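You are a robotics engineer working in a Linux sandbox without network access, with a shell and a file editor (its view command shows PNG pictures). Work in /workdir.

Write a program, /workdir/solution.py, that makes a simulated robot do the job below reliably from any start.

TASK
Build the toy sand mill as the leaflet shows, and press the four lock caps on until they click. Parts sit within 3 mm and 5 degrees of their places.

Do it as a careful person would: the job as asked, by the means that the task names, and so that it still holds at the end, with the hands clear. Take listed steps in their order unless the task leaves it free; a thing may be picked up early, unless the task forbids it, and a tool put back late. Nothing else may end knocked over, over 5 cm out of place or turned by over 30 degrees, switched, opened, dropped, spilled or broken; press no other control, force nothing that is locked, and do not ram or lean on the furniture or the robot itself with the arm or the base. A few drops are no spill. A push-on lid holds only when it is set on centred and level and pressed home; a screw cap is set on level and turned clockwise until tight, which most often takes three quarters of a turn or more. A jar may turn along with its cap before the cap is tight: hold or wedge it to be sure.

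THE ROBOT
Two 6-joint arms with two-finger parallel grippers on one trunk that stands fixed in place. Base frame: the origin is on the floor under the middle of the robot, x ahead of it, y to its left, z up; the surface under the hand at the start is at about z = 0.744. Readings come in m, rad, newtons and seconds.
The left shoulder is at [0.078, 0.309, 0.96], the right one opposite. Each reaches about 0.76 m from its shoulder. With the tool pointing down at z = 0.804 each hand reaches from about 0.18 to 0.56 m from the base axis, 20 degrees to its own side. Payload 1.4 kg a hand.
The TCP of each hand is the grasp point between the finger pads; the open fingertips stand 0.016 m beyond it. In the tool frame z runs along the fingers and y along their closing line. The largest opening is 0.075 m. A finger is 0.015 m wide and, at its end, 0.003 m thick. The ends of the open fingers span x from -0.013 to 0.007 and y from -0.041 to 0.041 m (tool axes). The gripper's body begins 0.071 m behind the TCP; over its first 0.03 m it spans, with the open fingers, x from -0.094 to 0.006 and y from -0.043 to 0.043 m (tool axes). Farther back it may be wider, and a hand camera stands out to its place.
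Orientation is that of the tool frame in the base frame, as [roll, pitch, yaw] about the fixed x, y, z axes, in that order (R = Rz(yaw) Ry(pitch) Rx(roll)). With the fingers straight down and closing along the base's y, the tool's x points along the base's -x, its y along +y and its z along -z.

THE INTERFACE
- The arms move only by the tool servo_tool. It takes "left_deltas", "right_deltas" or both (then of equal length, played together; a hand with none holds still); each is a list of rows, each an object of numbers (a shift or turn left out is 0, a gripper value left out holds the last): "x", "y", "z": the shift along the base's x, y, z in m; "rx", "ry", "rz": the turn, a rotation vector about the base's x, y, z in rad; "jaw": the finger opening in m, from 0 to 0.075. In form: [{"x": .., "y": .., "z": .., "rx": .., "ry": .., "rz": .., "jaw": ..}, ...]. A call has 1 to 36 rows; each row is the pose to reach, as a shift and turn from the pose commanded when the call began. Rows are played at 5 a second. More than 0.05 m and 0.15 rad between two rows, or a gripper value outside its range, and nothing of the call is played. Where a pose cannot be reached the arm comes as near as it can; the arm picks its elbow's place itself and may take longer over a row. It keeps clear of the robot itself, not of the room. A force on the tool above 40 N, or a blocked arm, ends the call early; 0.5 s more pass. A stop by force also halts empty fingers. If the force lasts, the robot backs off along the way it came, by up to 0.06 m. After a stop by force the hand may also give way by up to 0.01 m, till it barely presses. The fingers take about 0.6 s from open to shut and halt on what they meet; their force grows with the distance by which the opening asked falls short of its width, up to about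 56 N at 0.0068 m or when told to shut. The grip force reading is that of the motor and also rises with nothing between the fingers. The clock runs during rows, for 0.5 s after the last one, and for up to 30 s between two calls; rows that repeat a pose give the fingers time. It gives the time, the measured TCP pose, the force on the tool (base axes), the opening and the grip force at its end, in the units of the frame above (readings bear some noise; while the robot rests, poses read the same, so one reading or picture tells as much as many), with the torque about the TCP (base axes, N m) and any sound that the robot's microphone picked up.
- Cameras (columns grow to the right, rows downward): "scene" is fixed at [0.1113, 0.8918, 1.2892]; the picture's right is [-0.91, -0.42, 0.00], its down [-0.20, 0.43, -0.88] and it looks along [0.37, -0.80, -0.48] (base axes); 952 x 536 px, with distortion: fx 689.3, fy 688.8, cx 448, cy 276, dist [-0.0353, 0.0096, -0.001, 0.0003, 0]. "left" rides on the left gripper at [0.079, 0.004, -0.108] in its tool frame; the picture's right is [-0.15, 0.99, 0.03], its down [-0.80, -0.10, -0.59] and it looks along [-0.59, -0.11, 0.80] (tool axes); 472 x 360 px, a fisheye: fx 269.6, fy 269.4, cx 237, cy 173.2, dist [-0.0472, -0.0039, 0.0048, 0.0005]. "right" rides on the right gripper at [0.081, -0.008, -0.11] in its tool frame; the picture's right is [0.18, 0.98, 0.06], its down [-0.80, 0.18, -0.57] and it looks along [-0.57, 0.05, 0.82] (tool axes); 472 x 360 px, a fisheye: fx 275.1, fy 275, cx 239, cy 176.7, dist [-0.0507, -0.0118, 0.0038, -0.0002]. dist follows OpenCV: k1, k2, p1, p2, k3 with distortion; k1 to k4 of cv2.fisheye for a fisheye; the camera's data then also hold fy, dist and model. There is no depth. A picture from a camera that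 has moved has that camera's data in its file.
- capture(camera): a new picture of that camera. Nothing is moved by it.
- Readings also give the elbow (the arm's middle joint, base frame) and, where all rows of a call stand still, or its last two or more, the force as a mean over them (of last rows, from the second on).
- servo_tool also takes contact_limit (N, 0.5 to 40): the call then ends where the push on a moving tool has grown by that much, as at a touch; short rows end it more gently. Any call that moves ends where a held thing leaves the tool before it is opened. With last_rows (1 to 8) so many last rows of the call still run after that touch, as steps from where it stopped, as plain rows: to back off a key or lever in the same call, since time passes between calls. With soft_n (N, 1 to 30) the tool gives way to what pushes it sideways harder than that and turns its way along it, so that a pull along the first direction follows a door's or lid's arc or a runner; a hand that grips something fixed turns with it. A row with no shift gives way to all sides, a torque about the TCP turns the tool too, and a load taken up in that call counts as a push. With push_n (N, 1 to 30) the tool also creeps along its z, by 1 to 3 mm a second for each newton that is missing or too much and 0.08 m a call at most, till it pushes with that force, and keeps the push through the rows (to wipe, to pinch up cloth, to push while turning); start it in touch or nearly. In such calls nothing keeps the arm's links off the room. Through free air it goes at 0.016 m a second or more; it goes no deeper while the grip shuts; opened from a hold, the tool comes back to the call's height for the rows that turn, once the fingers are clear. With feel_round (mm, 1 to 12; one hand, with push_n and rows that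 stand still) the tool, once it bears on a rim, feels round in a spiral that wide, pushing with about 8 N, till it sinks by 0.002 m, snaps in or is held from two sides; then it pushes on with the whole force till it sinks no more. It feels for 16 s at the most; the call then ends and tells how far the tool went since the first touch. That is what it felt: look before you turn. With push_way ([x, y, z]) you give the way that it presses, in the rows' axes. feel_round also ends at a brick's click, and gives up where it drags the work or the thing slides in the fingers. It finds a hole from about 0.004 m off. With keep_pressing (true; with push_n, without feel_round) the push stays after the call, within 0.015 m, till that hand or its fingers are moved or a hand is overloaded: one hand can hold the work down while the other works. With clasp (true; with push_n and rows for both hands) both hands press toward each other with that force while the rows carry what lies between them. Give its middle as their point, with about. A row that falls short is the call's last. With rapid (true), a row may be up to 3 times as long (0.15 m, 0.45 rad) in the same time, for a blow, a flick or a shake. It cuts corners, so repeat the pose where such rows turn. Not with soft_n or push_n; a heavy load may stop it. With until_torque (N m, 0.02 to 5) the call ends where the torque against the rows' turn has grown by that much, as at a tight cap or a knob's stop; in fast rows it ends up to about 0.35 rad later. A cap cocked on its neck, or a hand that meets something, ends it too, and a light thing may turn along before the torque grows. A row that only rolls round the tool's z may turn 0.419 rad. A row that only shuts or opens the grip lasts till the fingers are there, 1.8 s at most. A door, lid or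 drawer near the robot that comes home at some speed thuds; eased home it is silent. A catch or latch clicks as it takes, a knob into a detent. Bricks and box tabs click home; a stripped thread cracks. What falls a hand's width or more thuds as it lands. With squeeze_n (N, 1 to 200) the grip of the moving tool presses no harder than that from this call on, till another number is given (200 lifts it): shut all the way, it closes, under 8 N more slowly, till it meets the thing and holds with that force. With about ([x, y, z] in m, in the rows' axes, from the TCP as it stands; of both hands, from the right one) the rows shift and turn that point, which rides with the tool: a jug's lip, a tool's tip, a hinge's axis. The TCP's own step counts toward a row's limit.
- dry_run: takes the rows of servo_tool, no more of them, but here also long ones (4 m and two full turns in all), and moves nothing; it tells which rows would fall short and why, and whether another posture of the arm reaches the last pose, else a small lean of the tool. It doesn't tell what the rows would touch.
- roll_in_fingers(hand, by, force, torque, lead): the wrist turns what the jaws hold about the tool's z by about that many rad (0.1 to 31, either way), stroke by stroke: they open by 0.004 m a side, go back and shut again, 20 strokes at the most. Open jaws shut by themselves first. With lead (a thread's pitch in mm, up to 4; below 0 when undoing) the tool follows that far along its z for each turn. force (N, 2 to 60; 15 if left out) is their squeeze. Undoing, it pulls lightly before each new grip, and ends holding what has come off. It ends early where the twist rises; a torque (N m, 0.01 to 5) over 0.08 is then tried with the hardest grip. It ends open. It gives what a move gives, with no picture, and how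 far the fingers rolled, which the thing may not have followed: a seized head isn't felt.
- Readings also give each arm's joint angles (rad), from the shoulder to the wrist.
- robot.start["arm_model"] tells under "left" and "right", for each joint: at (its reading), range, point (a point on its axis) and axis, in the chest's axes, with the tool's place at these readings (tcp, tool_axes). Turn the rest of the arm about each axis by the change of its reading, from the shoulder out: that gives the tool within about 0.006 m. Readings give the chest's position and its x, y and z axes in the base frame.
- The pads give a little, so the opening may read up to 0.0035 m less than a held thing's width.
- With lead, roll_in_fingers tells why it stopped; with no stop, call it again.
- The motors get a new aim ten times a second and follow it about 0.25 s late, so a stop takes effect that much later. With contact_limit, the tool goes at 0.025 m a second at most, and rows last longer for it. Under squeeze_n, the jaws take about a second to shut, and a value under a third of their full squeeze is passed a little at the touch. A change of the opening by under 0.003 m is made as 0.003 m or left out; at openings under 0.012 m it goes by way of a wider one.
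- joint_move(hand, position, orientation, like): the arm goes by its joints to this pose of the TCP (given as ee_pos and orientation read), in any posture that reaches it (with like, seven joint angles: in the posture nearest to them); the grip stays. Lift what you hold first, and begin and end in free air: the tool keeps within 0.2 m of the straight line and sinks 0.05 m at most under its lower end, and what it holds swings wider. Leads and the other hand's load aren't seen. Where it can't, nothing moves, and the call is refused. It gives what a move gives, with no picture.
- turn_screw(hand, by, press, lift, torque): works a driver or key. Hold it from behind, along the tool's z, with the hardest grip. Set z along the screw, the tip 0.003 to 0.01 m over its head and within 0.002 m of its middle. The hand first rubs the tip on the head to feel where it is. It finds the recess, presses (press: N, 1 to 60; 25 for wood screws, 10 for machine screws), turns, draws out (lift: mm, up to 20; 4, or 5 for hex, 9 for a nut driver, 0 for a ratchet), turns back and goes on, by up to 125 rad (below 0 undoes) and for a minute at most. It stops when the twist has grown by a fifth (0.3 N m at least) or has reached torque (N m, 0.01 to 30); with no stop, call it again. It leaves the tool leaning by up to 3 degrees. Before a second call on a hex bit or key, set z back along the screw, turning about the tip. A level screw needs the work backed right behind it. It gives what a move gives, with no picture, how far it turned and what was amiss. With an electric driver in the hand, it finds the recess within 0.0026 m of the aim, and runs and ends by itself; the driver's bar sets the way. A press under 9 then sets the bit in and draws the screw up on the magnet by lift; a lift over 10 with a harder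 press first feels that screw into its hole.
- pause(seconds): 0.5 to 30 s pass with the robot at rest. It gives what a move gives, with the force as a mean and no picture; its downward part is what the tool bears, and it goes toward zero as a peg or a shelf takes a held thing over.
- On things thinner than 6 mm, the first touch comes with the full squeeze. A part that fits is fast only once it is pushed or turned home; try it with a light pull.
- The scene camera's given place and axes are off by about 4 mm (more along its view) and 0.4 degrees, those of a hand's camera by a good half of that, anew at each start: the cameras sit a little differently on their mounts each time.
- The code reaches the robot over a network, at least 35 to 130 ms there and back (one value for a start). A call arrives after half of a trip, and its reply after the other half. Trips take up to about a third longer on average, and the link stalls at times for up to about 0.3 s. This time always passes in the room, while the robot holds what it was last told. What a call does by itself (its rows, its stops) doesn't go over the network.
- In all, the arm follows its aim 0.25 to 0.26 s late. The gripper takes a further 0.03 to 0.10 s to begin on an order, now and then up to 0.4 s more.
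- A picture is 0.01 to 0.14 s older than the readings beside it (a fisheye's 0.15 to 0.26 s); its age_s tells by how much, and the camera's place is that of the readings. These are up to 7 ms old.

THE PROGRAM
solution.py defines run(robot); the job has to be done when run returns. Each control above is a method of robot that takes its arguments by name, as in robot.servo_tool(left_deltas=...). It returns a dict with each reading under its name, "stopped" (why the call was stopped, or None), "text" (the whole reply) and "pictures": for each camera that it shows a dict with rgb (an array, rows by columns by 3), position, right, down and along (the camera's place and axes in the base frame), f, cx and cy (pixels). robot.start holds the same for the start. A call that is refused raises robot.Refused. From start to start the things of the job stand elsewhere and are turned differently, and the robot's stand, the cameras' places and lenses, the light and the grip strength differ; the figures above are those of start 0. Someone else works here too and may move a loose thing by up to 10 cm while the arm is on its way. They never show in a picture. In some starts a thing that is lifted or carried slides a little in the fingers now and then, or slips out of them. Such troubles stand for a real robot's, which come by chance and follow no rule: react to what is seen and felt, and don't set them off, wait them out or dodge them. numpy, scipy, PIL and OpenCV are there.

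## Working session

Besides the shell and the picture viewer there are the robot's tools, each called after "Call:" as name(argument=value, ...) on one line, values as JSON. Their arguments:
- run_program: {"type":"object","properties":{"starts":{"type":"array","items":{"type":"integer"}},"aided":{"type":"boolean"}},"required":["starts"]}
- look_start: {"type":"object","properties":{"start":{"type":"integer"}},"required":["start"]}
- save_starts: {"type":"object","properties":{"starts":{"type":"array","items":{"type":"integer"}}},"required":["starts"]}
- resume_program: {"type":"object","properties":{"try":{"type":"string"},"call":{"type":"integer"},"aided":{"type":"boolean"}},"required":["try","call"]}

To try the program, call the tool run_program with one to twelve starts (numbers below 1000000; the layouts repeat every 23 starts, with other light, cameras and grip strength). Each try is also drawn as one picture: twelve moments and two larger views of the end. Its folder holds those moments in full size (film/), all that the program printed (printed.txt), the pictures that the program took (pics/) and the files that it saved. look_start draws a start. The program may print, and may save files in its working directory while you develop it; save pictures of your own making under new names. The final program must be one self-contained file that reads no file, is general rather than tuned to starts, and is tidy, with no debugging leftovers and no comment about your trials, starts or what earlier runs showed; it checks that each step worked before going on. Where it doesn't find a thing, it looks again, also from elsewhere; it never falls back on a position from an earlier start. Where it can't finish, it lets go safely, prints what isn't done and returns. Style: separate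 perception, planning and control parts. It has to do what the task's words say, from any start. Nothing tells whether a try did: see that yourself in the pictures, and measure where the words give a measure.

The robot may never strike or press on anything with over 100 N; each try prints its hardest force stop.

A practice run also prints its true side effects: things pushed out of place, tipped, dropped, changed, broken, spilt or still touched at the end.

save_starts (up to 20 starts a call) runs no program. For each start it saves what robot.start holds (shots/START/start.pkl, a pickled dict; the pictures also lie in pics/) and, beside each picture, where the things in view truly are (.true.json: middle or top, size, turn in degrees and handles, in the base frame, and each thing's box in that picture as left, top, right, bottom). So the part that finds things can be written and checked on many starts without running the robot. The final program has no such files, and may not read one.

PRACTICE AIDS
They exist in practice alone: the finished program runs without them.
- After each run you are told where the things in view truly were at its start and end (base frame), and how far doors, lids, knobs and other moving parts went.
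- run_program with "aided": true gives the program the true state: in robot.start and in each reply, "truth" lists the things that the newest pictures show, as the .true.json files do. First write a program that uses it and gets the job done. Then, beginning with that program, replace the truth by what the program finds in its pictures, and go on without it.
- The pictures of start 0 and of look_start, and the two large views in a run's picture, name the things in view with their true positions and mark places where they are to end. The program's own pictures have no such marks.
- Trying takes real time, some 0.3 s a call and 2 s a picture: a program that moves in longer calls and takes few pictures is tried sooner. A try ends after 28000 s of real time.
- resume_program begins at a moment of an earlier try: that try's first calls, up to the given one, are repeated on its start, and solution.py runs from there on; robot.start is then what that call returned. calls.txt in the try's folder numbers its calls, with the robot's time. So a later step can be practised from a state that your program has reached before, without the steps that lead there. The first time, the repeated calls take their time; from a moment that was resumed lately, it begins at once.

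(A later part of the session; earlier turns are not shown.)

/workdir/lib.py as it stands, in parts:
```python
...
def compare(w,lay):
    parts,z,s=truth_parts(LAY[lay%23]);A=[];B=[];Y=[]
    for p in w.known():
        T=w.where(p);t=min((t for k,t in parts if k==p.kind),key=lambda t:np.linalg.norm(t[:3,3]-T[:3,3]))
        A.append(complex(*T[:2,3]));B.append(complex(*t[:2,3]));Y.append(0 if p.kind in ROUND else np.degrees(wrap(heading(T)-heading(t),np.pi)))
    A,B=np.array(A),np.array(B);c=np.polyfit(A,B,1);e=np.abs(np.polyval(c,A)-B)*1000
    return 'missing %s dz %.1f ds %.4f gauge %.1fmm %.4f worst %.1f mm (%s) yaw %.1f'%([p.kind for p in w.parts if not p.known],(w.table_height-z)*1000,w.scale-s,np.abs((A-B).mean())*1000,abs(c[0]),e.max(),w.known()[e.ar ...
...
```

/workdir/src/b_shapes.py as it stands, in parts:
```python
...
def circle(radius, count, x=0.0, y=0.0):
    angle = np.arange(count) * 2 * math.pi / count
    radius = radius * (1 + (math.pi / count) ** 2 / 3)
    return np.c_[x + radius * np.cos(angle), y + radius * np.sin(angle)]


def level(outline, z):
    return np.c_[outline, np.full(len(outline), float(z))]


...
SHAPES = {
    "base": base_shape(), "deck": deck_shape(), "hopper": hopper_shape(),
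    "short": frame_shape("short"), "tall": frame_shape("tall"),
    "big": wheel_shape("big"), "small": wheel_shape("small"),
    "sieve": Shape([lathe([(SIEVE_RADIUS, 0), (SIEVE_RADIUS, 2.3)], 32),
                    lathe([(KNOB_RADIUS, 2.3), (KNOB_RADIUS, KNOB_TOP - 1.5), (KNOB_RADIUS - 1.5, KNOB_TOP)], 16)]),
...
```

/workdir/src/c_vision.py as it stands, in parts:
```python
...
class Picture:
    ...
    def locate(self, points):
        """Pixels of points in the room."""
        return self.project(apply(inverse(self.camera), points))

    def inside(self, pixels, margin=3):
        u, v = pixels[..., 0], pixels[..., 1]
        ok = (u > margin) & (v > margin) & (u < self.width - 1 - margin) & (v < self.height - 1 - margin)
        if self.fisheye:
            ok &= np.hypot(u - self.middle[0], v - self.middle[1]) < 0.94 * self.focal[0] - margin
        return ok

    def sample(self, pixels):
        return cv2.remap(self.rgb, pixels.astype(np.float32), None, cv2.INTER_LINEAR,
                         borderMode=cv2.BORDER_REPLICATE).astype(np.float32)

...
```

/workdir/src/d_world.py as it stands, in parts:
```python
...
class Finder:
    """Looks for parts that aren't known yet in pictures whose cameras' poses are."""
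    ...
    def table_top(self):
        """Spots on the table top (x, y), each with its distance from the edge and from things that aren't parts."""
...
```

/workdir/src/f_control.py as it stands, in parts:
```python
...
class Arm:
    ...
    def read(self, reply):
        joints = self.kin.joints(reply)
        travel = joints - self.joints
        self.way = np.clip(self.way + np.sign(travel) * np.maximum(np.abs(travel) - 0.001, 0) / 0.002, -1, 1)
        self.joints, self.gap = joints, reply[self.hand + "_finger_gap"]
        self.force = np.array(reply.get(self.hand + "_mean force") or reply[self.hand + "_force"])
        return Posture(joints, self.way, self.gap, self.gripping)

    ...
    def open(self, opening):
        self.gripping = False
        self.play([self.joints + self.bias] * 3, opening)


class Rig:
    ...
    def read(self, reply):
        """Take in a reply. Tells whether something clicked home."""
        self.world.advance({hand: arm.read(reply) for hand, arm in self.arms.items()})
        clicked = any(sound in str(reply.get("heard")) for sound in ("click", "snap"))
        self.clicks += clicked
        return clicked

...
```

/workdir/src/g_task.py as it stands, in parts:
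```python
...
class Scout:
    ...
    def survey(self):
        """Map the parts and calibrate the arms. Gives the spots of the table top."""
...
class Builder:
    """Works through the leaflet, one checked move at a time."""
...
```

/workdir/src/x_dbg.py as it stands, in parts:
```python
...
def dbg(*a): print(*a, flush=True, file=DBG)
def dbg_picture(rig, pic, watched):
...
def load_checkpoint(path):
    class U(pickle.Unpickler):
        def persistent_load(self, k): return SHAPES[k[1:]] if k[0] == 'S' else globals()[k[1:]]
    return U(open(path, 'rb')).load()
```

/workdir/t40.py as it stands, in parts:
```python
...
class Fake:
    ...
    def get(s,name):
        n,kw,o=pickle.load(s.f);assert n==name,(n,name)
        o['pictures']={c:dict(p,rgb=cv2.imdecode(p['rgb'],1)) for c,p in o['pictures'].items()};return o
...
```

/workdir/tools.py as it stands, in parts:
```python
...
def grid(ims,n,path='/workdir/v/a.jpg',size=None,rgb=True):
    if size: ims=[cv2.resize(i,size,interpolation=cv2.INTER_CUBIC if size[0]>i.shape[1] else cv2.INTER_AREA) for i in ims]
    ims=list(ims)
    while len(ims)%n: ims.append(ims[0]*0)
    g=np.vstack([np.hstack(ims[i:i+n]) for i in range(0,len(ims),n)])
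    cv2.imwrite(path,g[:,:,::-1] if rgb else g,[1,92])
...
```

```bash
cd /workdir && sed -n 291,540p src/e_plan.py; cat src/f_control.py
```

```text
        cost = (np.maximum(0.35 - slack, 0) / 0.2) ** 2 + weight * ((tilt - 20) / 22) ** 2 + 0.1 * q[..., 5] ** 2
        cost += 0.5 * q[..., 4] ** 2 + 2 * np.maximum(q[..., 2] - 2.3, 0) + 0.4 * np.maximum(1.3 - q[..., 2], 0)
        cost += (0.2 + weight) * (np.maximum(1.05 - q[..., 2], 0) / 0.3) ** 2 + 5 * np.maximum(0.7 - q[..., 2], 0)
        for T in self.part.mishaps[hand]:
            cost += 1.5 * np.exp(-(np.square(tools - T) / np.square([0.5, 0.5, 0.5, 0.08])).sum((-1, -2)))
        return np.where(slack > 0.06, cost, np.inf)

    def squeeze(self, hand, hold, place, slack):
        """The cost of how narrow it is around the arm with this hold on the part at this pose."""
        if hold.seated.tobytes() not in self.fits:
            fingers = not hold.width or self.own.finger_room(hold.seated, hold.opening(0.005)) > 0.0005
            self.fits[hold.seated.tobytes()] = fingers and self.own.distance(SHAPES["palm"], hold.seated) > 0.002
        tool, opening = place @ hold.T, hold.opening(slack)
        if not self.fits[hold.seated.tobytes()] or self.others.finger_height(tool, opening) < 0.001:
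            return np.inf
        key = (hand, slack, (tool.round(4) + 0.0).tobytes())
        if key not in self.rooms:
            room = np.inf
            for lift in (0.004, 0.022, 0.045):
                if room > 0.002:
                    room = min(room, self.others.room(hand, shifted(tool, lift * EZ), opening))
            self.rooms[key] = room
        room = self.rooms[key]
        return (max(0.01 - room, 0) / 0.004) ** 2 if room > 0.002 else np.inf

    def best_holds(self, hands, options, places, count):
        """Each hand's cheapest holds that work at all places, as (cost, hand, hold, which alternative pose).
        A place is (its alternative poses, finger slack, weight)."""
        tools = [poses[:, None] @ np.reshape([hold.T for hold in options], (-1, 4, 4)) for poses, _, _ in places]
        best = []
        for hand in hands:
            found = []
            bound = sum(self.effort(hand, t, weight) + weight * np.array([hold.cost for hold in options])
                        for t, (_, _, weight) in zip(tools, places))
            for variant, index in zip(*np.unravel_index(np.argsort(bound, axis=None), bound.shape)):
                cost = bound[variant, index]
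                if cost >= (found[-1][0] if len(found) == count else np.inf):
                    break
                for poses, slack, _ in places:
                    if cost < np.inf:
                        cost += self.squeeze(hand, options[index], poses[variant % len(poses)], slack)
                if cost < np.inf:
                    found = sorted(found + [(cost, hand, options[index], variant)], key=lambda f: f[0])[:count]
            best += found
        return sorted(best, key=lambda f: f[0])

    def picks(self, count, options=None, places=()):
        """The best holds where the part is that also work at some further places."""
        options = self.options if options is None else options
        if self.part.holder not in HANDS:
            places = [(self.T[None], PICK_SLACK, 0.3), *places]
        return self.best_holds(self.hands, options, places, count) if places else [(0, self.hands[0], options[0], 0)]

    def endings(self, T):
        """The best holds for fitting the part at this pose."""
        options = [hold for hold in holds(self.part.kind, EZ, self.world.scale) if hold.cost < 5]
        return self.best_holds(HANDS, options, [(T[None], RELEASE_SLACK, 1.0)], 4)

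    def to_seat(self, T, spots, regrip):
        """The first move of the cheapest way to this pose: straight there, or by a new grip on the way."""
        goals, options = T @ symmetries(self.part.kind), [hold for hold in self.options if hold.cost < 5]
        moves = [Move(cost + 99 * regrip, self.part, hand, hold, goals[variant], "fit")
                 for cost, hand, hold, variant in self.picks(1, options, [(goals, RELEASE_SLACK, 1.0)])]
        if not moves or moves[0].cost > self.RELAY_COST + 0.5:
            moves.append(self.relay(self.picks(4), self.endings(T), spots))
        return cheapest(moves)

    def right(self, spots):
        """A move that stands a fallen part up, tips it a step toward that, or lays it where that can be done."""
        kind, up = self.part.kind, self.T[2, :3]
        natural = unit(up * [1, 0, 1]) if kind in WHEELS else EZ
        axis = unit(np.cross(up + 0.01 * EY, natural))
        leans = (95,) if kind == "hopper" and up[2] < -0.5 else self.RIGHTING.get(kind, (0,))
        moves, usable = [], []
        for index, lean in enumerate(leans):
            rest = self.resting(turning(natural, EZ) @ rot(axis * math.radians(lean)))
            usable = [hold for hold in self.options if self.clears_table(rest @ hold.seated, hold)]
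            move = self.relay(self.picks(8, usable), None, spots, rest[:3, :3]) if usable else None
            moves.append(move and move._replace(cost=move.cost + 0.5 * index))
        endings = [(hold.cost, hand, hold, 0) for hold in usable for hand in HANDS
                   if self.clears_table(self.T @ hold.T, hold)]
        return cheapest(moves) or self.relay(self.picks(4), endings, spots, self.T[:3, :3])

    def drag(self):
        """A move that draws a part which is too far for a grip toward the arm."""
        moves = []
        for hand, swing in itertools.product(HANDS, (-0.2, 0, 0.2)):
            away = rot(EZ * swing) @ unit((self.T[:3, 3] - self.world.arms[hand].kin.origin) * [1, 1, 0])
            options = hooks(self.part.kind, self.T[2, :3], away @ self.T[:3, :3], self.world.scale)
            moves.append(self.slide(shifted(self.T, -self.DRAG * away), options, [hand]))
        return cheapest(moves)

    def slide(self, goal, options, hands):
        if self.others.distance(self.part.shape, goal, self.world.scale) < 0.008:
            return None
        places = [(self.T[None], PICK_SLACK, 0.3), (goal[None], RELEASE_SLACK, 0.3)]
        return cheapest(Move(cost, self.part, hand, hold, goal, "slide")
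                        for cost, hand, hold, _ in self.best_holds(hands, options, places, 1))

    def clears_table(self, tool, hold):
        heights = [self.others.height(SHAPES[kind], tool) for kind in ("palm", "bracket")]
        return abs(tool[2, 1]) < 0.35 and min(heights + [self.others.finger_height(tool, hold.width)]) > 0.001

    def relay(self, starts, endings, spots, turn=None):
        """The cheapest move, if any, that takes the part by one of the starts and sets it down, upright or turned
        like this, where one of the endings (None: any hold) can be taken."""
        stands, crowding = self.stands(spots, np.eye(3) if turn is None else turn)
        if not starts or not len(stands) or endings == []:
            return None
        turns = symmetries(self.part.kind)[::3 if self.part.kind in ROUND else 1] if turn is None else [np.eye(4)]
        legs = [(RELEASE_SLACK, [(cost, hand, hold._replace(T=hold.seated)) for cost, hand, hold, _ in starts]),
                (PICK_SLACK, [(cost, hand, hold._replace(T=T @ hold.T)) for cost, hand, hold, _ in endings or []
                              for T in turns])][:2 if endings else 1]
        costs = [np.array([cost + self.effort(hand, stands @ hold.T, 0.3) for cost, hand, hold in choices])
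                 for _, choices in legs]
        bound, best = self.RELAY_COST + crowding + sum(leg.min(0) for leg in costs), None
        for index in np.argsort(bound)[:150]:
            cost, chosen = bound[index], [leg[:, index].argmin() for leg in costs]
            if cost >= (best.cost if best else np.inf):
                break
            for (slack, choices), choice in zip(legs, chosen):
                cost += self.squeeze(*choices[choice][1:], stands[index], slack)
            best = cheapest([best, Move(cost, self.part, *starts[chosen[0]][1:3], stands[index], "relay")])
        return best

    def resting(self, turn):
        """The pose in which the part, turned like this, touches the table with its middle over the origin."""
        shape, scale = self.part.shape, self.world.scale
        x, y, _ = turn @ shape.centre * scale
        return pose([-x, -y, self.world.table_height - (shape.corners @ turn[2]).min() * scale], turn)

    def stands(self, spots, turn):
        """Poses in which the part could be set on the table, and the cost of their nearness to other things."""
        rest = self.resting(turn)
        radius = np.hypot(*apply(rest, self.part.shape.corners * self.world.scale).T[:2]).max()
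        spots = spots[spots[:, 2] > radius + 0.015, :2]
        gaps = cKDTree(self.others.points[:, :2]).query(spots)[0] - radius
        spots, gaps = spots[gaps > 0.012], gaps[gaps > 0.012]
        to_mill = np.linalg.norm(spots - self.world.where(self.world.base)[:2, 3], axis=1)
        crowding = np.maximum(0.045 - gaps, 0) * 20 + np.maximum(0.16 + radius - to_mill, 0) * 10 + to_mill
        yaws = np.array([pose(turn=rot(EZ * yaw)) @ rest for yaw in np.radians(np.arange(0, 360, 20))])
        stands = np.tile(yaws, (len(spots), 1, 1, 1))
        stands[..., :2, 3] += spots[:, None]
        return stands.reshape(-1, 4, 4), np.repeat(crowding, len(yaws))


def cheapest(moves):
    return min((move for move in moves if move and move.cost < np.inf), key=lambda move: move.cost, default=None)


class Foreman:
    """Chooses the next move: what has to be done ahead for later steps first, then the leaflet's next step."""

    BASE_SHIFT, BASE_TURN = 0.035, math.radians(22)

    def __init__(self, world, seats, spots):
        self.world, self.seats, self.spots = world, seats, spots
        self.helped, self.base_origin = collections.Counter(), None

    def next_move(self, seat, regrip):
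        world, scene = self.world, self.world.scene()
        held = [part for part, _ in scene if part.holder in HANDS]
        if not held:
            move = self.base_move() or self.early_move()
            if move is not None:
                self.helped[move.part] += 1
                return move
        planners = [Planner(world, part, scene) for part in held or self.loose() if part.kind == seat.kind]
        planners = [planner for planner in planners if planner.part.holder is world.base] or planners
        return cheapest(planner.to_seat(seat.actual(world), self.spots, regrip) if held or planner.upright
                        else planner.right(self.spots) for planner in planners)

    def loose(self):
        return [part for part in self.world.known() if not part.built]

    def future(self, base):
        """The steps to come with the base at this pose: each one's part, goal and the mill as it stands by then."""
        world, loose = self.world, self.loose()
        carry = base @ inverse(world.where(world.base))
        mill = [(part, carry @ T) for part, T in world.scene() if part.built]
        for seat in self.seats:
            part = next((part for part in loose if part.kind == seat.kind), None)
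            if seat.part is None and part is not None:
                loose.remove(part)
                yield part, carry @ seat.nominal(world), mill
                mill = mill + [(part, carry @ seat.nominal(world))]

    def base_move(self):
        """Slide the bare base a little if some seat is hard or impossible to reach."""
        world, base = self.world, self.world.base
        if any(part.holder is base for part in world.known()) or self.helped[base] >= 3:
            return None

        def hardest(T):
            return max(min([ending[0] for ending in Planner(world, part, mill).endings(goal)], default=99)
                       for part, goal, mill in self.future(T))

        origin = self.base_origin = world.where(base) if self.base_origin is None else self.base_origin
        now, planner, moves = hardest(world.where(base)), Planner(world, base, world.scene()), []
        for hand, share, turn in itertools.product(HANDS, (1, 0), (-1, 0, 1)) if now > 5 else ():
            way = unit((world.arms[hand].kin.origin - origin[:3, 3]) * [1, 1, 0])
            goal = moved(origin, np.r_[way * share * self.BASE_SHIFT, EZ * turn * self.BASE_TURN])
            move = planner.slide(goal, planner.options, HANDS)
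            moves.append(move and move._replace(cost=hardest(goal) + 0.1 * move.cost))
        return cheapest(move for move in moves if move and move.cost < now - 1)

    def early_move(self):
        """Fetch a part that couldn't be taken when its turn comes."""
        steps = list(self.future(self.world.where(self.world.base)))
        for index, (part, _, mill) in enumerate(steps):
            waiting = [(other, self.world.where(other)) for other, _, _ in steps[index:] if other.kind != part.kind]
            if not Planner(self.world, part, mill + waiting).picks(1):
                move = self.fetch(part, steps, self.spots, 2)
                if move is not None and self.helped[move.part] < 8:
                    return move
        return None

    def fetch(self, part, steps, spots, depth):
        """Bring a part to a handy place, or else take away something that is in the way of that."""
        world, scene = self.world, self.world.scene()
        goal, mill = next((goal, mill) for other, goal, mill in steps if other is part)
        planner, alone = Planner(world, part, scene), Planner(world, part, steps[0][2])
        if planner.picks(1):
            if not planner.upright:
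                return planner.right(spots)
            return Planner(world, part, scene + mill).relay(planner.picks(4), Planner(world, part, mill).endings(goal), spots)
        wish = cheapest(Move(cost, part, hand, hold, alone.T, "relay") for cost, hand, hold, _ in alone.picks(1))
        if wish is None and planner.drag():
            return planner.drag()
        wish = wish or alone.drag()
        if wish is None or not depth:
            return None
        lane = np.linspace(alone.T[:2, 3], world.arms[wish.hand].kin.origin[:2], 30)[:12]
        spots = spots[cKDTree(lane).query(spots[:, :2])[0] > 0.12]
        for other, _, _ in steps:
            obstacle = Obstacles(world, [(other, world.where(other))])
            room = min(min(obstacle.room(wish.hand, shifted(T @ wish.hold.T, 0.004 * EZ), wish.hold.opening(PICK_SLACK)),
                           obstacle.distance(part.shape, T, world.scale) - 0.006) for T in (alone.T, wish.goal))
            move = self.fetch(other, steps, spots, depth - 1) if other is not part and room <= 0.002 else None
            if move is not None:
                return move
        return None


# ======================================================================================
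# Control: moving soft, sticky arms
# ======================================================================================

class Setback(Exception):
    """Something didn't go as planned."""


class Arm:
    """Moves one arm. Each joint's command leads it by the lag that its friction causes, which is learnt."""

    STIFFNESS = np.array([80.0, 80.0, 80.0, 10.0, 10.0, 10.0])
    LAG_PER_TORQUE = np.array([0, 2.1, 2.1, 5, 5, 0]) * 0.001
    SCATTER = np.array([2, 2.4, 3.2, 3.1, 3.1, 2.7]) * 0.001

    def __init__(self, rig, hand):
        self.rig, self.hand, self.model = rig, hand, rig.world.arms[hand]
        self.kin, start = self.model.kin, rig.robot.start
        self.commanded, self.joints = read_pose(start, hand), self.kin.joints(start)
        self.friction, self.bias, self.lessons = np.array([8, 6, 8, 13, 14, 14]) * 0.001, np.zeros(6), np.zeros(6)
        self.way, self.stuck, self.gripping = np.zeros(6), np.zeros(6), False
        self.read(start)

    def read(self, reply):
        joints = self.kin.joints(reply)
        travel = joints - self.joints
        self.way = np.clip(self.way + np.sign(travel) * np.maximum(np.abs(travel) - 0.001, 0) / 0.002, -1, 1)
        self.joints, self.gap = joints, reply[self.hand + "_finger_gap"]
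        self.force = np.array(reply.get(self.hand + "_mean force") or reply[self.hand + "_force"])
        return Posture(joints, self.way, self.gap, self.gripping)

    @property
    def tool(self):
        return self.model.tool(self.joints, self.way).T

    def lead(self, q, way):
        return self.bias + way * (self.friction + self.LAG_PER_TORQUE * np.abs(self.model.weight_torques(q)))

    def play(self, aims, jaw=None, **options):
        """Command these joint angles in turn."""
        poses, last = [self.commanded], self.kin.inverse(self.commanded)
        for aim in np.clip(aims, self.kin.LOW, self.kin.HIGH):
            step = difference(self.kin.forward(aim), poses[-1])
            count = int(max(np.linalg.norm(step[:3]) / 0.044, np.linalg.norm(step[3:]) / 0.135)) + 1
            poses += [self.kin.forward(q) for q in np.linspace(last, aim, count + 1)[1:]]
            last = aim
        for first in range(1, len(poses), 36):
            batch = poses[first:first + 36]
            rows = [dict(zip(("x", "y", "z", "rx", "ry", "rz"), difference(T, self.commanded).tolist())) for T in batch]
            if jaw is not None and not self.gripping:
                rows = [dict(row, jaw=float(min(jaw, WIDEST))) for row in rows]
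            reply = self.rig.robot.servo_tool(**{self.hand + "_deltas": rows}, **options)
            clicked = self.rig.read(reply)
            self.commanded = read_pose(reply, self.hand) if reply["stopped"] else batch[-1]
            if reply["stopped"] and not clicked:
                raise Setback(reply["stopped"])

    def follow(self, path, jaw=None, free=True):
        """Take the joints along these angles. A move through free air teaches the friction."""
        aims, way, turned_at, last = [], np.zeros(6), self.joints, self.joints
        for q in path:
            new_way = np.where(np.abs(q - last) > 1e-5, np.sign(q - last), way)
            turned_at, way = np.where(new_way != way, last, turned_at), new_way
            aims += [last + 0.8 * self.lead(last, way)] * (not aims) + [q + self.lead(q, way)]
            last = q
        begin = self.joints
        self.play(aims[:-1] + [aims[-1] + self.stuck * (self.stuck * way > 0)] * 2, jaw)
        still = free * (np.abs(last - begin) > 0.001) * (np.abs(self.joints - begin) < 0.4 * np.abs(last - begin))
        self.stuck = still * way * np.clip(self.stuck * way + 0.6 * self.SCATTER, 0.6 * self.SCATTER, 0.008)
        taught = free * (np.abs(last - turned_at) > 0.012)
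        self.lessons += taught
        lesson = taught * np.clip(last - self.joints, -0.01, 0.01) * np.maximum(1 / (self.lessons + 3), 0.1)
        self.bias, self.friction = self.bias + lesson, self.friction + 0.7 * lesson * way

    def travel_to(self, q, jaw=None):
        """Go to these joint angles over everything, and ease in at the end."""
        path = [self.joints] + route(self.rig.world, self.hand, q, max(self.gap, jaw or 0))
        first = [path[0] + share * (path[1] - path[0]) for share in (0.15, 0.45)] * (len(path) > 2)
        self.follow(first + path[1:-1] + [q + share * (path[-2] - q) for share in (0.45, 0.15, 0)], jaw)

    def travel(self, T, jaw=None):
        self.travel_to(self.model.joints_for(T), jaw)

    def bearing(self, q, force, focus):
        """How far the commands have to lead the joints for a point on the tool to press down with this force."""
        return -force * self.kin.jacobian(self.model.corrected(q, self.way)[0], focus)[2] / self.STIFFNESS

    def yielding(self, focus):
        """How far a point on the tool gives way for each newton that pushes it up."""
        return -self.kin.jacobian(self.joints, focus)[:3] @ self.bearing(self.joints, 1.0, focus)

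    def glide(self, T, pace=0.008, free=True, force=0.0):
        """Go straight and slowly to a near pose; with a force, the fingertips press down on the way."""
        start, step = self.tool, difference(T, self.tool)
        count = int(max(np.linalg.norm(step[:3]) / pace, np.linalg.norm(step[3:]) / 0.04)) + 2
        path = [self.model.joints_for(moved(start, step * share)) for share in np.linspace(0, 1, count + 1)]
        end = self.model.joints_for(T, np.sign(path[-1] - path[-2]))
        blend = np.linspace(self.joints - path[0], end - path[-1], count + 1)
        self.follow([q + self.bearing(q, force, TIP_LENGTH * MM * EZ) for q in (path + blend)[1:]], free=free)

    def miss(self, T, focus):
        """Shift of a point on the tool, and turn, that are still needed to reach a pose."""
        return difference(T @ pose(focus), self.tool @ pose(focus))

    def nudge(self, T, focus, weights, free=True):
        """A small, exact move. Every joint that moves adds scatter, so only the joints that pay are used."""
        error, best = self.miss(T, focus), (np.inf, None)
        J = self.kin.jacobian(self.joints, focus) * weights[:, None]
        noise = (J ** 2).sum(0) * self.SCATTER ** 2
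        for used in map(np.array, itertools.product((0, 1), repeat=6)):
            solve = np.linalg.solve((J * used).T @ (J * used) + 1e-5 * np.eye(6), (J * used).T)
            rest = J @ solve @ (error * weights) - error * weights
            if used.any():
                best = min(best, (rest @ rest + noise @ used, solve), key=lambda b: b[0])
        start, q = self.kin.forward(self.joints) @ pose(focus), self.joints
        for _ in range(3):
            q = q + best[1] @ (difference(moved(start, error), self.kin.forward(q) @ pose(focus)) * weights)
        if self.kin.slack(q) < 0.03 or np.abs(q - self.joints).max() > 0.3:
            q = self.model.joints_for(T)
        self.follow(np.linspace(self.joints, q, int(np.linalg.norm(error[:3]) / 0.004) + 3)[1:], free=free)

    def settle(self, T, focus, weights, tolerance, free=True):
        """Nudge until the weighted miss is within the tolerance."""
        for _ in range(4):
            if np.linalg.norm(self.miss(T, focus) * weights) < tolerance:
                break
            self.nudge(T, focus, weights, free)
            dbg("     settle", self.miss(T, focus) * 1000)  # dev

    def press(self, force, focus, sink):
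        """Press down through a point on the tool, and ease off. The force is plumb once that has sunk this far."""
        q = self.kin.inverse(shifted(self.kin.forward(self.joints), -sink * EZ))
        twists = np.outer([0.25, 0.5, 0.75, 1, 1, 1, 1, 0.6, 0.3, 0.1], self.bearing(q, force, focus))
        self.play([q + twist + self.lead(q, 0.7 * np.tanh(twist / 0.01)) for twist in twists])

    def grip(self):
        self.play([self.joints + self.bias] * 5, 0.0)
        self.gripping = True

    def open(self, opening):
        self.gripping = False
        self.play([self.joints + self.bias] * 3, opening)


class Rig:
    """The robot's arms and cameras, tied to the world model."""

    def __init__(self, robot):
        self.robot, self.world, self.clicks = robot, World(robot.start), 0
        self.arms = {hand: Arm(self, hand) for hand in HANDS}
        self.read(robot.start)
        self.first_pictures = [Picture(hand, robot.start["pictures"][hand], self.world.postures) for hand in HANDS]

    def read(self, reply):
        """Take in a reply. Tells whether something clicked home."""
        self.world.advance({hand: arm.read(reply) for hand, arm in self.arms.items()})
        clicked = any(sound in str(reply.get("heard")) for sound in ("click", "snap"))
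        self.clicks += clicked
        return clicked

    def snap(self, camera):
        return Picture(camera, self.robot.capture(camera=camera)["pictures"][camera], self.world.postures)
```

```bash
cd /workdir && cat lib.py && cat src/x_dbg.py src/x_run.py src/x_log.py && cat g.py gz.py mv.sh && ls runs | tail -30 && ls runs/013_start34 && cat t40.py
```

```text
import os
os.environ['OMP_NUM_THREADS']=os.environ['OPENBLAS_NUM_THREADS']='1'
from tools import *
import time
for f in sorted(glob.glob('/workdir/src/[a-h]_*.py')):
    if 'dev' not in f: exec(compile(open(f).read(),f,'exec'))
KIND={v:k for k,v in NAMES.items()}
LAY=pickle.load(open('/workdir/layouts.pkl','rb'));LAY[11]=LAY[34]
def truth_parts(things):
    things=[t for t in things if t['name'] in KIND]
    z=np.mean([t['centre'][2]-t['size'][2]/2 for t in things]);s=[t['size'][0] for t in things if t['name']=='mill base'][0]/0.182
    return [(KIND[t['name']],pose(t['centre'][:2]+[t['centre'][2] if 'wheel' in t['name'] else z],rot(EZ*np.radians(t['yaw'])))) for t in things],z,s
def compare(w,lay):
    parts,z,s=truth_parts(LAY[lay%23]);A=[];B=[];Y=[]
    for p in w.known():
        T=w.where(p);t=min((t for k,t in parts if k==p.kind),key=lambda t:np.linalg.norm(t[:3,3]-T[:3,3]))
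        A.append(complex(*T[:2,3]));B.append(complex(*t[:2,3]));Y.append(0 if p.kind in ROUND else np.degrees(wrap(heading(T)-heading(t),np.pi)))
    A,B=np.array(A),np.array(B);c=np.polyfit(A,B,1);e=np.abs(np.polyval(c,A)-B)*1000
    return 'missing %s dz %.1f ds %.4f gauge %.1fmm %.4f worst %.1f mm (%s) yaw %.1f'%([p.kind for p in w.parts if not p.known],(w.table_height-z)*1000,w.scale-s,np.abs((A-B).mean())*1000,abs(c[0]),e.max(),w.known()[e.argmax()].kind,np.abs(Y).max())
def overlay(w,pic,k=2):
    now=w.postures;w.postures=pic.postures;cam,th=w.view(pic);w.postures=now
    B=[(kd,inverse(pic.camera)@cam@T if kd in KIT else T,s) for kd,T,s in w.bodies(th)]
    return draw(pic,B,k)
def draw(pic,B,k=2):
    ol=Outline(pic,B,range(len(B)));im=cv2.resize(pic.rgb,None,fx=k,fy=k,interpolation=cv2.INTER_CUBIC)
    for p in ol.pixel: cv2.circle(im,tuple(((p+.5)*k*16-8).astype(int).tolist()),14,(0,255,255),-1,cv2.LINE_AA,4)
    return im
class Replay:
    """Feeds logged replies to a checkpointed builder."""
    def __init__(s,run,call):
        import pickle
        exec(open('/workdir/src/x_dbg.py').read(),globals());globals()['DBG']=sys.stdout
        s.dir=glob.glob(f'/workdir/runs/{run}')[0];s.L=loadq(s.dir+'/log.pkl');s.b=load_checkpoint(f'{s.dir}/ck/{call}.pkl');s.n=call;s.w=s.b.world
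    def next(s):
        while True:
            s.n+=1;n,kw,o=s.L[s.n]
            if n=='capture': d=o['pictures'][kw['camera']];return Picture(kw['camera'],dict(d,rgb=cv2.imdecode(d['rgb'],1)),s.w.postures)
            for h in HANDS:
                if 'jaw' in kw.get(h+'_deltas',[{}])[0]: s.b.rig.arms[h].gripping=kw[h+'_deltas'][0]['jaw']==0
            s.b.rig.read(o)
    def part(s,kind): return [p for p in s.w.parts if p.kind==kind]

np.set_printoptions(precision=1, suppress=True, linewidth=200)
def dbg(*a): print(*a, flush=True, file=DBG)
def dbg_picture(rig, pic, watched):
    w = rig.world; now = w.postures; w.postures = pic.postures; cam, th = w.view(pic); w.postures = now
    B = [(kd, inverse(pic.camera) @ cam @ T if kd in KIT else T, s) for kd, T, s in w.bodies(th)]
    ol = Outline(pic, B, range(len(B))); k = 2; im = cv2.resize(pic.rgb, None, fx=k, fy=k, interpolation=cv2.INTER_CUBIC)
    for p in ol.pixel: cv2.circle(im, tuple(((p + .5) * k * 16 - 8).astype(int).tolist()), 12, (0, 255, 255), -1, cv2.LINE_AA, 4)
    rig.npic = getattr(rig, 'npic', 0) + 1; os.makedirs('o', exist_ok=True)
    if pic.name == 'scene' and watched:
        im = cv2.getRectSubPix(im, (944, 720), tuple(map(float, 2 * pic.locate(w.where(watched[0])[None, :3, 3])[0])))
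    cv2.imwrite('o/%03d.jpg' % rig.npic, im[:, :, ::-1], [1, 85])
    dbg('      pic', rig.npic, pic.name, ' '.join('%s %d/%.2f' % (p.kind, *pic.matches.get(p, (0, 0))) for p in dict.fromkeys(watched)))
def dbg_move(b, m):
    t = b.world.where(m.part) @ m.hold.T
    dbg('MOVE', m.part.kind, m.hand, 'tilt %.0f' % np.degrees(np.arctan2(-t[2, 0], -t[2, 2])), 'width %.0f' % (m.hold.width * 1000), m.action, 'cost %.1f' % m.cost, b.world.where(m.part)[:3, 3] * 1000, '->', m.goal[:3, 3] * 1000, 'call', b.rig.robot.n - 1, 'wall %.0f cpu %.0f' % (time.time() - b.rig.robot.t0, time.process_time()))
def dbg_truth(b, part):
    th = b.rig.robot.out.get('truth')
    if not th: return
    base = [t for t in th if t['name'] == 'mill base']; c = b.world.where(part)[:3, 3]
    own = sorted((t for t in th if t['name'] == NAMES[part.kind]), key=lambda t: np.linalg.norm(t['centre'][:2] - c[:2]))
    if base and own:
        B = pose(base[0]['centre'][:2] + [base[0]['foot_top_z'][0]], rot(EZ * np.radians(base[0]['yaw']))); t = own[0]
        dbg('   TRUTH', apply(inverse(B), t['centre']) * 1000 / b.world.scale, 'z', (np.array(t['foot_top_z']) - B[2, 3]) * 1000 / b.world.scale, 'yaw', wrap(t['yaw'] - base[0]['yaw'], 180), 'tilt', t['tilt'], 'base', base[0]['centre'], base[0]['yaw'])
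def dbg_checkpoint(b):
    r = b.rig.robot; b.rig.robot = None; os.makedirs('ck', exist_ok=True)
    class P(pickle.Pickler):
        def persistent_id(self, o):
            if isinstance(o, Shape): return 'S' + [k for k, v in SHAPES.items() if v is o][0]
            if isinstance(o, type) and globals().get(o.__name__) is o: return 'C' + o.__name__
    with open('ck/%d.pkl' % (r.n - 1), 'wb') as f: P(f).dump(b)
    b.rig.robot = r
def load_checkpoint(path):
    class U(pickle.Unpickler):
        def persistent_load(self, k): return SHAPES[k[1:]] if k[0] == 'S' else globals()[k[1:]]
    return U(open(path, 'rb')).load()
def run(robot):
    global DBG
    DBG = open('dbg.txt', 'w')
    robot = Logged(robot)
    try:
        if robot.start['time'] > 0:
            path = open('/workdir/resume.txt').read().strip()
            b = load_checkpoint(path); b.rig.robot = robot; robot.n += int(os.path.basename(path)[:-4]); b.rig.read(robot.start)
        else:
            b = Builder(robot)
        b.build(); b.finish()
    except Exception:
        import traceback; dbg(traceback.format_exc()); print('crash')
    dbg('END wall %.0f cpu %.0f' % (time.time() - robot.t0, time.process_time()))

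import pickle, time, os, sys, threading, faulthandler
class Logged:
    """Development wrapper that records each call and kills a run that hangs."""
    LIMIT = 3000
    def __init__(self, robot):
        self.r = robot; self.start = robot.start; self.Refused = robot.Refused
        self.f = open('log.pkl', 'wb'); self.n = 0; self.t0 = self.last = time.time()
        self.put('start', {}, robot.start)
        threading.Thread(target=self.dog, daemon=True).start()
    def dog(self):
        while time.time() - self.last < 300 and time.time() - self.t0 < self.LIMIT + 120: time.sleep(2)
        print('WATCHDOG', flush=True); faulthandler.dump_traceback(open('hang.txt', 'w')); os._exit(3)
    def put(self, name, kw, out):
        o = dict(out); o['pictures'] = {c: dict(p, rgb=cv2.imencode('.png', p['rgb'])[1]) for c, p in (out.get('pictures') or {}).items()}
        pickle.dump((name, kw, o), self.f); self.f.flush(); self.n += 1
    def __getattr__(self, name):
        fn = getattr(self.r, name)
        def call(**kw):
            if time.time() - self.t0 > self.LIMIT: raise SystemError('time limit of the dev run')
            t = time.time(); out = fn(**kw); out['wall'] = time.time() - t; self.last = time.time()
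            self.put(name, kw, out); self.out = out
            odd = [l for l in out['text'].split('\n') if not l.startswith(('left_', 'right_', 'chest ', 'time:', 'left joints allow', 'right joints allow', 'taken'))]
            if odd and name != 'capture' and 'DBG' in globals(): dbg('      !!', self.n - 1, odd)
            return out
        return call
from tools import *
d=glob.glob(f'/workdir/runs/{sys.argv[1]}')[0];ims=[cv2.imread(f'{d}/o/{int(n):03d}.jpg') for n in sys.argv[2:]]
n=len(ims);grid(ims,min(n,2 if n<=4 else 3 if n<=9 else 4),size=(944,720) if n<=2 else (755,576) if n<=4 else (590,450) if n<=9 else (472,360),rgb=False)
from tools import *
# cropped overlays: gc.py run n n n
d=glob.glob(f'/workdir/runs/{sys.argv[1]}')[0];ims=[cv2.imread(f'{d}/o/{int(n):03d}.jpg')[110:410,280:660] for n in sys.argv[2:]]
for im,n in zip(ims,sys.argv[2:]): cv2.putText(im,n,(5,20),0,0.6,(255,255,255),2)
grid(ims,min(len(ims),4),rgb=False)
#!/bin/bash
# mv.sh run n [exclude] : the n-th move's log
awk -v n=$2 '/^MOVE/{k++} k==n' runs/$1/dbg.txt | grep -Ev "${3:-^$}" | sed 's/  */ /g; s/array//g' | cut -c1-${W:-160}
010_start1
010_start11
010_start16
010_start17
010_start19
010_start2
010_start5
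010_start8
011_start12
011_start13
011_start14
011_start15
011_start18
011_start20
011_start21
011_start22
012_start12
012_start13
012_start16
012_start18
012_start22
012_start40
013_start23
013_start24
013_start25
013_start31
013_start34
013_start39
013_start40
013_start63
calls.txt
ck
dbg.txt
film
film.png
log.pkl
o
pics
printed.txt
solution.py
from lib import *
import lib
# replays the survey of logged runs
class Fake:
    Refused=KeyError
    def __init__(s,path): s.f=open(path,'rb');s.start=s.get('start')
    def get(s,name):
        n,kw,o=pickle.load(s.f);assert n==name,(n,name)
        o['pictures']={c:dict(p,rgb=cv2.imdecode(p['rgb'],1)) for c,p in o['pictures'].items()};return o
    def __getattr__(s,name): return lambda **kw:s.get(name)
lib.dbg=lib.dbg_picture=lambda *a:None
np.set_printoptions(precision=0,suppress=True,linewidth=220)
if __name__=='__main__':
  for d in sorted(sum((glob.glob(f'runs/{a}') for a in sys.argv[1:]),[])):
    b=Builder(Fake(d+'/log.pkl'));t=time.time();b.scout.survey();w=b.world
    print(d[5:],'%.0fs'%(time.time()-t),w.used,compare(w,int(d.split('start')[1])),*[str(w.x[np.r_[a.terms[3],a.shift,a.stand.index[:3]]]*1000).replace('.','') for a in w.arms.values()],flush=True)
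```

View /workdir/runs/013_start34/o/022.jpg

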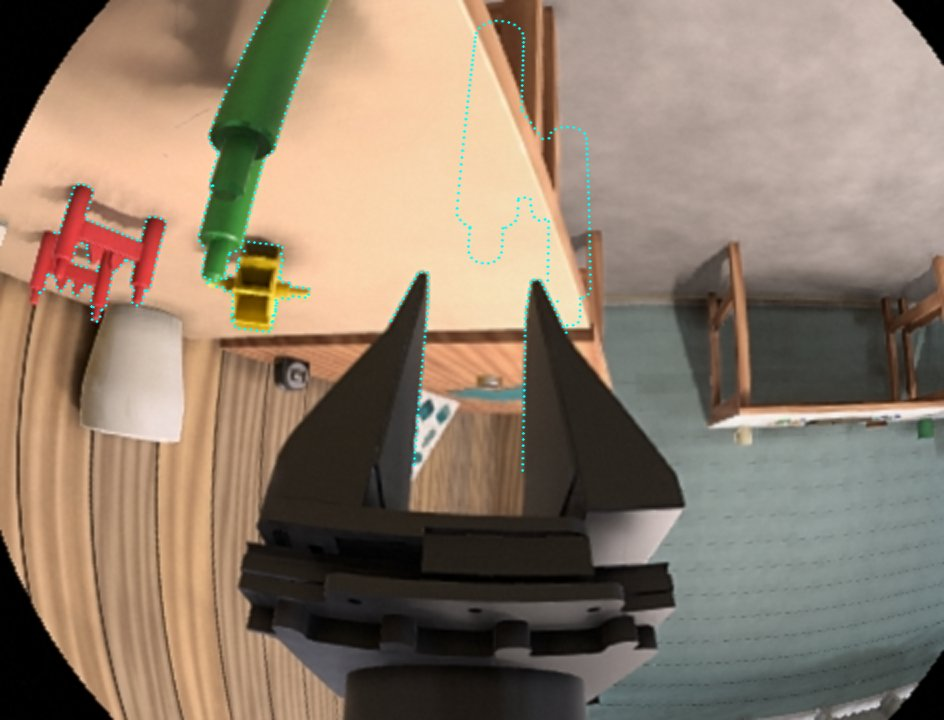

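```bash
cd /workdir && cat tools.py && ls runs | tr '\n' ' ' && du -sh runs && df -h . | tail -1 && cat > t42.py <<'E'
from t40 import *
# table maps of logged surveys: saves (world, pictures) for quick experiments
import pickle
exec(open('/workdir/src/x_dbg.py').read().replace("def dbg(","def dbg_(").replace("def dbg_picture(","def dbg_picture_("),lib.__dict__)
os.makedirs('sv',exist_ok=True)
for d in sorted(sum((glob.glob(f'runs/{a}') for a in sys.argv[1:]),[])):
    keep={}
    F=lib.Finder.table_top
    def tt(s): keep['p']=s.pictures;return F(s)
    lib.Finder.table_top=tt
    try:
        b=Builder(Fake(d+'/log.pkl'));b.scout.survey()
    except Exception as e: print(d,repr(e));lib.Finder.table_top=F;continue
    lib.Finder.table_top=F
    class P(pickle.Pickler):
        def persistent_id(self, o):
            if isinstance(o, Shape): return 'S' + [k for k, v in SHAPES.items() if v is o][0]
            if isinstance(o, type) and lib.__dict__.get(o.__name__) is o: return 'C' + o.__name__
    P(open('sv/%s.pkl'%d[5:],'wb')).dump((b.world,keep['p']));print(d,compare(b.world,int(d.split('start')[1])),flush=True)
E
(timeout 550 python3 t42.py '013_*' '012_*' > /tmp/a.txt 2>&1 &) ; timeout 550 python3 t42.py '011_*' '010_*' ; sleep 5; cat /tmp/a.txt
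```

```text
import pickle, cv2, numpy as np, glob, sys
np.set_printoptions(precision=4,suppress=True,linewidth=200)
def load(path):
    if not path.endswith('.pkl'): path=glob.glob(f'/workdir/runs/{path}*')[0]+'/log.pkl'
    out=[]
    with open(path,'rb') as f:
        while True:
            try: n,kw,o=pickle.load(f)
            except Exception: break
            for c,p in o.get('pictures',{}).items(): p['rgb']=cv2.imdecode(p['rgb'],1)
            out.append((n,kw,o))
    return out
def grid(ims,n,path='/workdir/v/a.jpg',size=None,rgb=True):
    if size: ims=[cv2.resize(i,size,interpolation=cv2.INTER_CUBIC if size[0]>i.shape[1] else cv2.INTER_AREA) for i in ims]
    ims=list(ims)
    while len(ims)%n: ims.append(ims[0]*0)
    g=np.vstack([np.hstack(ims[i:i+n]) for i in range(0,len(ims),n)])
    cv2.imwrite(path,g[:,:,::-1] if rgb else g,[1,92])
def loadq(path):
    if not path.endswith('.pkl'): path=glob.glob(f'/workdir/runs/{path}')[0]+'/log.pkl'
    out=[]
    with open(path,'rb') as f:
        while True:
            try: out.append(pickle.load(f))
            except Exception: break
    return out
003_start9 004_start0 005_start0 005_start10 005_start3 007_start0 008_start3 008_start6 009_start2 009_start3 009_start4 009_start6 009_start7 009_start9 010_start1 010_start11 010_start16 010_start17 010_start19 010_start2 010_start5 010_start8 011_start12 011_start13 011_start14 011_start15 011_start18 011_start20 011_start21 011_start22 012_start12 012_start13 012_start16 012_start18 012_start22 012_start40 013_start23 013_start24 013_start25 013_start31 013_start34 013_start39 013_start40 013_start63 8.4G	runs
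/dev/vda        252G   10G   72G  13% /
runs/010_start1 missing [] dz 1.2 ds -0.0049 gauge 1.4mm 1.0017 worst 0.6 mm (hopper) yaw 1.8
runs/010_start11 missing [] dz 3.7 ds -0.0042 gauge 5.6mm 1.0051 worst 1.5 mm (hopper) yaw 0.7
runs/010_start16 missing [] dz 0.7 ds 0.0009 gauge 11.5mm 0.9972 worst 1.0 mm (hopper) yaw 0.8
runs/010_start17 missing [] dz -2.2 ds 0.0057 gauge 8.4mm 0.9921 worst 0.9 mm (hopper) yaw 0.4
runs/010_start19 missing [] dz -0.9 ds 0.0071 gauge 4.0mm 0.9967 worst 0.8 mm (cap) yaw 0.5
runs/010_start2 missing [] dz 1.7 ds -0.0042 gauge 1.8mm 1.0047 worst 0.6 mm (cap) yaw 1.2
runs/010_start5 missing [] dz -0.5 ds 0.0053 gauge 3.9mm 0.9971 worst 0.5 mm (short) yaw 0.8
runs/010_start8 missing [] dz 1.2 ds 0.0034 gauge 4.4mm 0.9984 worst 0.9 mm (sieve) yaw 1.1
runs/011_start12 missing [] dz 0.3 ds 0.0065 gauge 3.0mm 0.9947 worst 1.1 mm (hopper) yaw 1.2
runs/011_start13 missing [] dz -2.5 ds 0.0044 gauge 3.3mm 0.9987 worst 1.4 mm (hopper) yaw 0.6
runs/011_start14 missing [] dz -2.9 ds 0.0023 gauge 4.7mm 0.9962 worst 0.9 mm (cap) yaw 1.2
runs/011_start15 missing [] dz 4.4 ds -0.0061 gauge 2.2mm 1.0073 worst 0.8 mm (hopper) yaw 0.5
runs/011_start18 missing [] dz 0.9 ds -0.0001 gauge 1.2mm 0.9997 worst 0.7 mm (cap) yaw 0.6
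runs/011_start20 missing [] dz 1.6 ds 0.0043 gauge 5.5mm 0.9987 worst 0.7 mm (sieve) yaw 0.4
runs/011_start21 missing [] dz -2.8 ds 0.0039 gauge 0.8mm 0.9978 worst 0.7 mm (cap) yaw 0.9
runs/011_start22 missing [] dz 4.1 ds -0.0075 gauge 6.1mm 1.0054 worst 0.8 mm (big) yaw 0.4
runs/012_start12 missing [] dz 1.0 ds 0.0059 gauge 3.8mm 0.9957 worst 1.0 mm (hopper) yaw 1.5
runs/012_start13 missing [] dz -2.4 ds 0.0034 gauge 2.5mm 0.9998 worst 1.5 mm (hopper) yaw 0.7
runs/012_start16 missing [] dz 0.3 ds 0.0027 gauge 12.1mm 0.9956 worst 0.9 mm (hopper) yaw 0.9
runs/012_start18 missing [] dz 1.5 ds -0.0015 gauge 0.6mm 1.0009 worst 0.7 mm (base) yaw 0.7
runs/012_start22 missing [] dz 4.3 ds -0.0075 gauge 6.3mm 1.0056 worst 0.7 mm (tall) yaw 0.7
runs/012_start40 missing [] dz -2.2 ds 0.0046 gauge 7.0mm 0.9937 worst 0.6 mm (hopper) yaw 0.6
runs/013_start23 missing [] dz -0.3 ds -0.0035 gauge 1.0mm 1.0013 worst 1.1 mm (big) yaw 1.4
runs/013_start24 missing [] dz 0.9 ds -0.0028 gauge 6.4mm 0.9998 worst 0.6 mm (hopper) yaw 0.4
runs/013_start25 missing [] dz -1.1 ds 0.0109 gauge 3.6mm 0.9901 worst 0.7 mm (hopper) yaw 2.0
runs/013_start31 missing [] dz 0.3 ds -0.0026 gauge 1.5mm 1.0037 worst 1.0 mm (big) yaw 1.0
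runs/013_start34 missing ['deck'] dz 2.0 ds 0.0039 gauge 7.5mm 0.9984 worst 1.1 mm (hopper) yaw 0.8
runs/013_start39 missing [] dz 0.2 ds -0.0025 gauge 9.7mm 1.0012 worst 1.1 mm (hopper) yaw 1.0
runs/013_start40 missing [] dz -2.1 ds 0.0044 gauge 6.1mm 0.9939 worst 0.6 mm (big) yaw 0.6
runs/013_start63 missing [] dz -1.5 ds 0.0005 gauge 5.4mm 0.9976 worst 0.9 mm (hopper) yaw 0.5
```

```bash
cd /workdir && cat > t43.py <<'E'
from lib import *
import lib
exec(open('/workdir/src/x_dbg.py').read(),lib.__dict__);lib.DBG=sys.stdout
# top views of the table maps
def topview(w,pics,res=0.004):
    x,y=np.meshgrid(np.arange(0.9,0.05,-res),np.arange(0.9,-0.9,-res),indexing='ij')
    P=level(np.c_[x.ravel(),y.ravel()],w.table_height);st=[]
    F=Finder(w,pics)
    for p,m in zip(pics,F.likes):
        px=p.locate(P);ok=p.inside(px,1);u,v=((px[ok]+.5)/2).astype(int).T
        rgb=p.sample(px.reshape(*x.shape,2)).reshape(-1,3);good=ok.copy();good[ok]=np.max([a[v,u] for a in m.values()],0)>60
        rgb[~good]=np.nan;st.append(rgb)
    import warnings;warnings.simplefilter('ignore')
    im=np.nan_to_num(np.nanmedian(st,0)).reshape(*x.shape,3).astype(np.uint8).copy()
    return im,F,lambda a,b:(int((0.9-b)/res),int((0.9-a)/res))
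if __name__=='__main__':
  ims=[]
  for f in sum((sorted(glob.glob(f'sv/{a}.pkl')) for a in sys.argv[1:]),[]):
    w,pics=lib.load_checkpoint(f);im,F,px=topview(w,pics)
    for a,b,d in F.table_top(): cv2.circle(im,px(a,b),2 if d>0.06 else 1,(0,0,255) if d>0.06 else (0,160,0) if d>0.025 else (0,0,0),-1)
    cv2.putText(im,f[3:-4],(5,14),0,0.45,(255,255,255),1);ims.append(im)
  grid(ims,4)
E
python3 t43.py '013_*' '010_*' '011_*'
```

```text
(no output)
```

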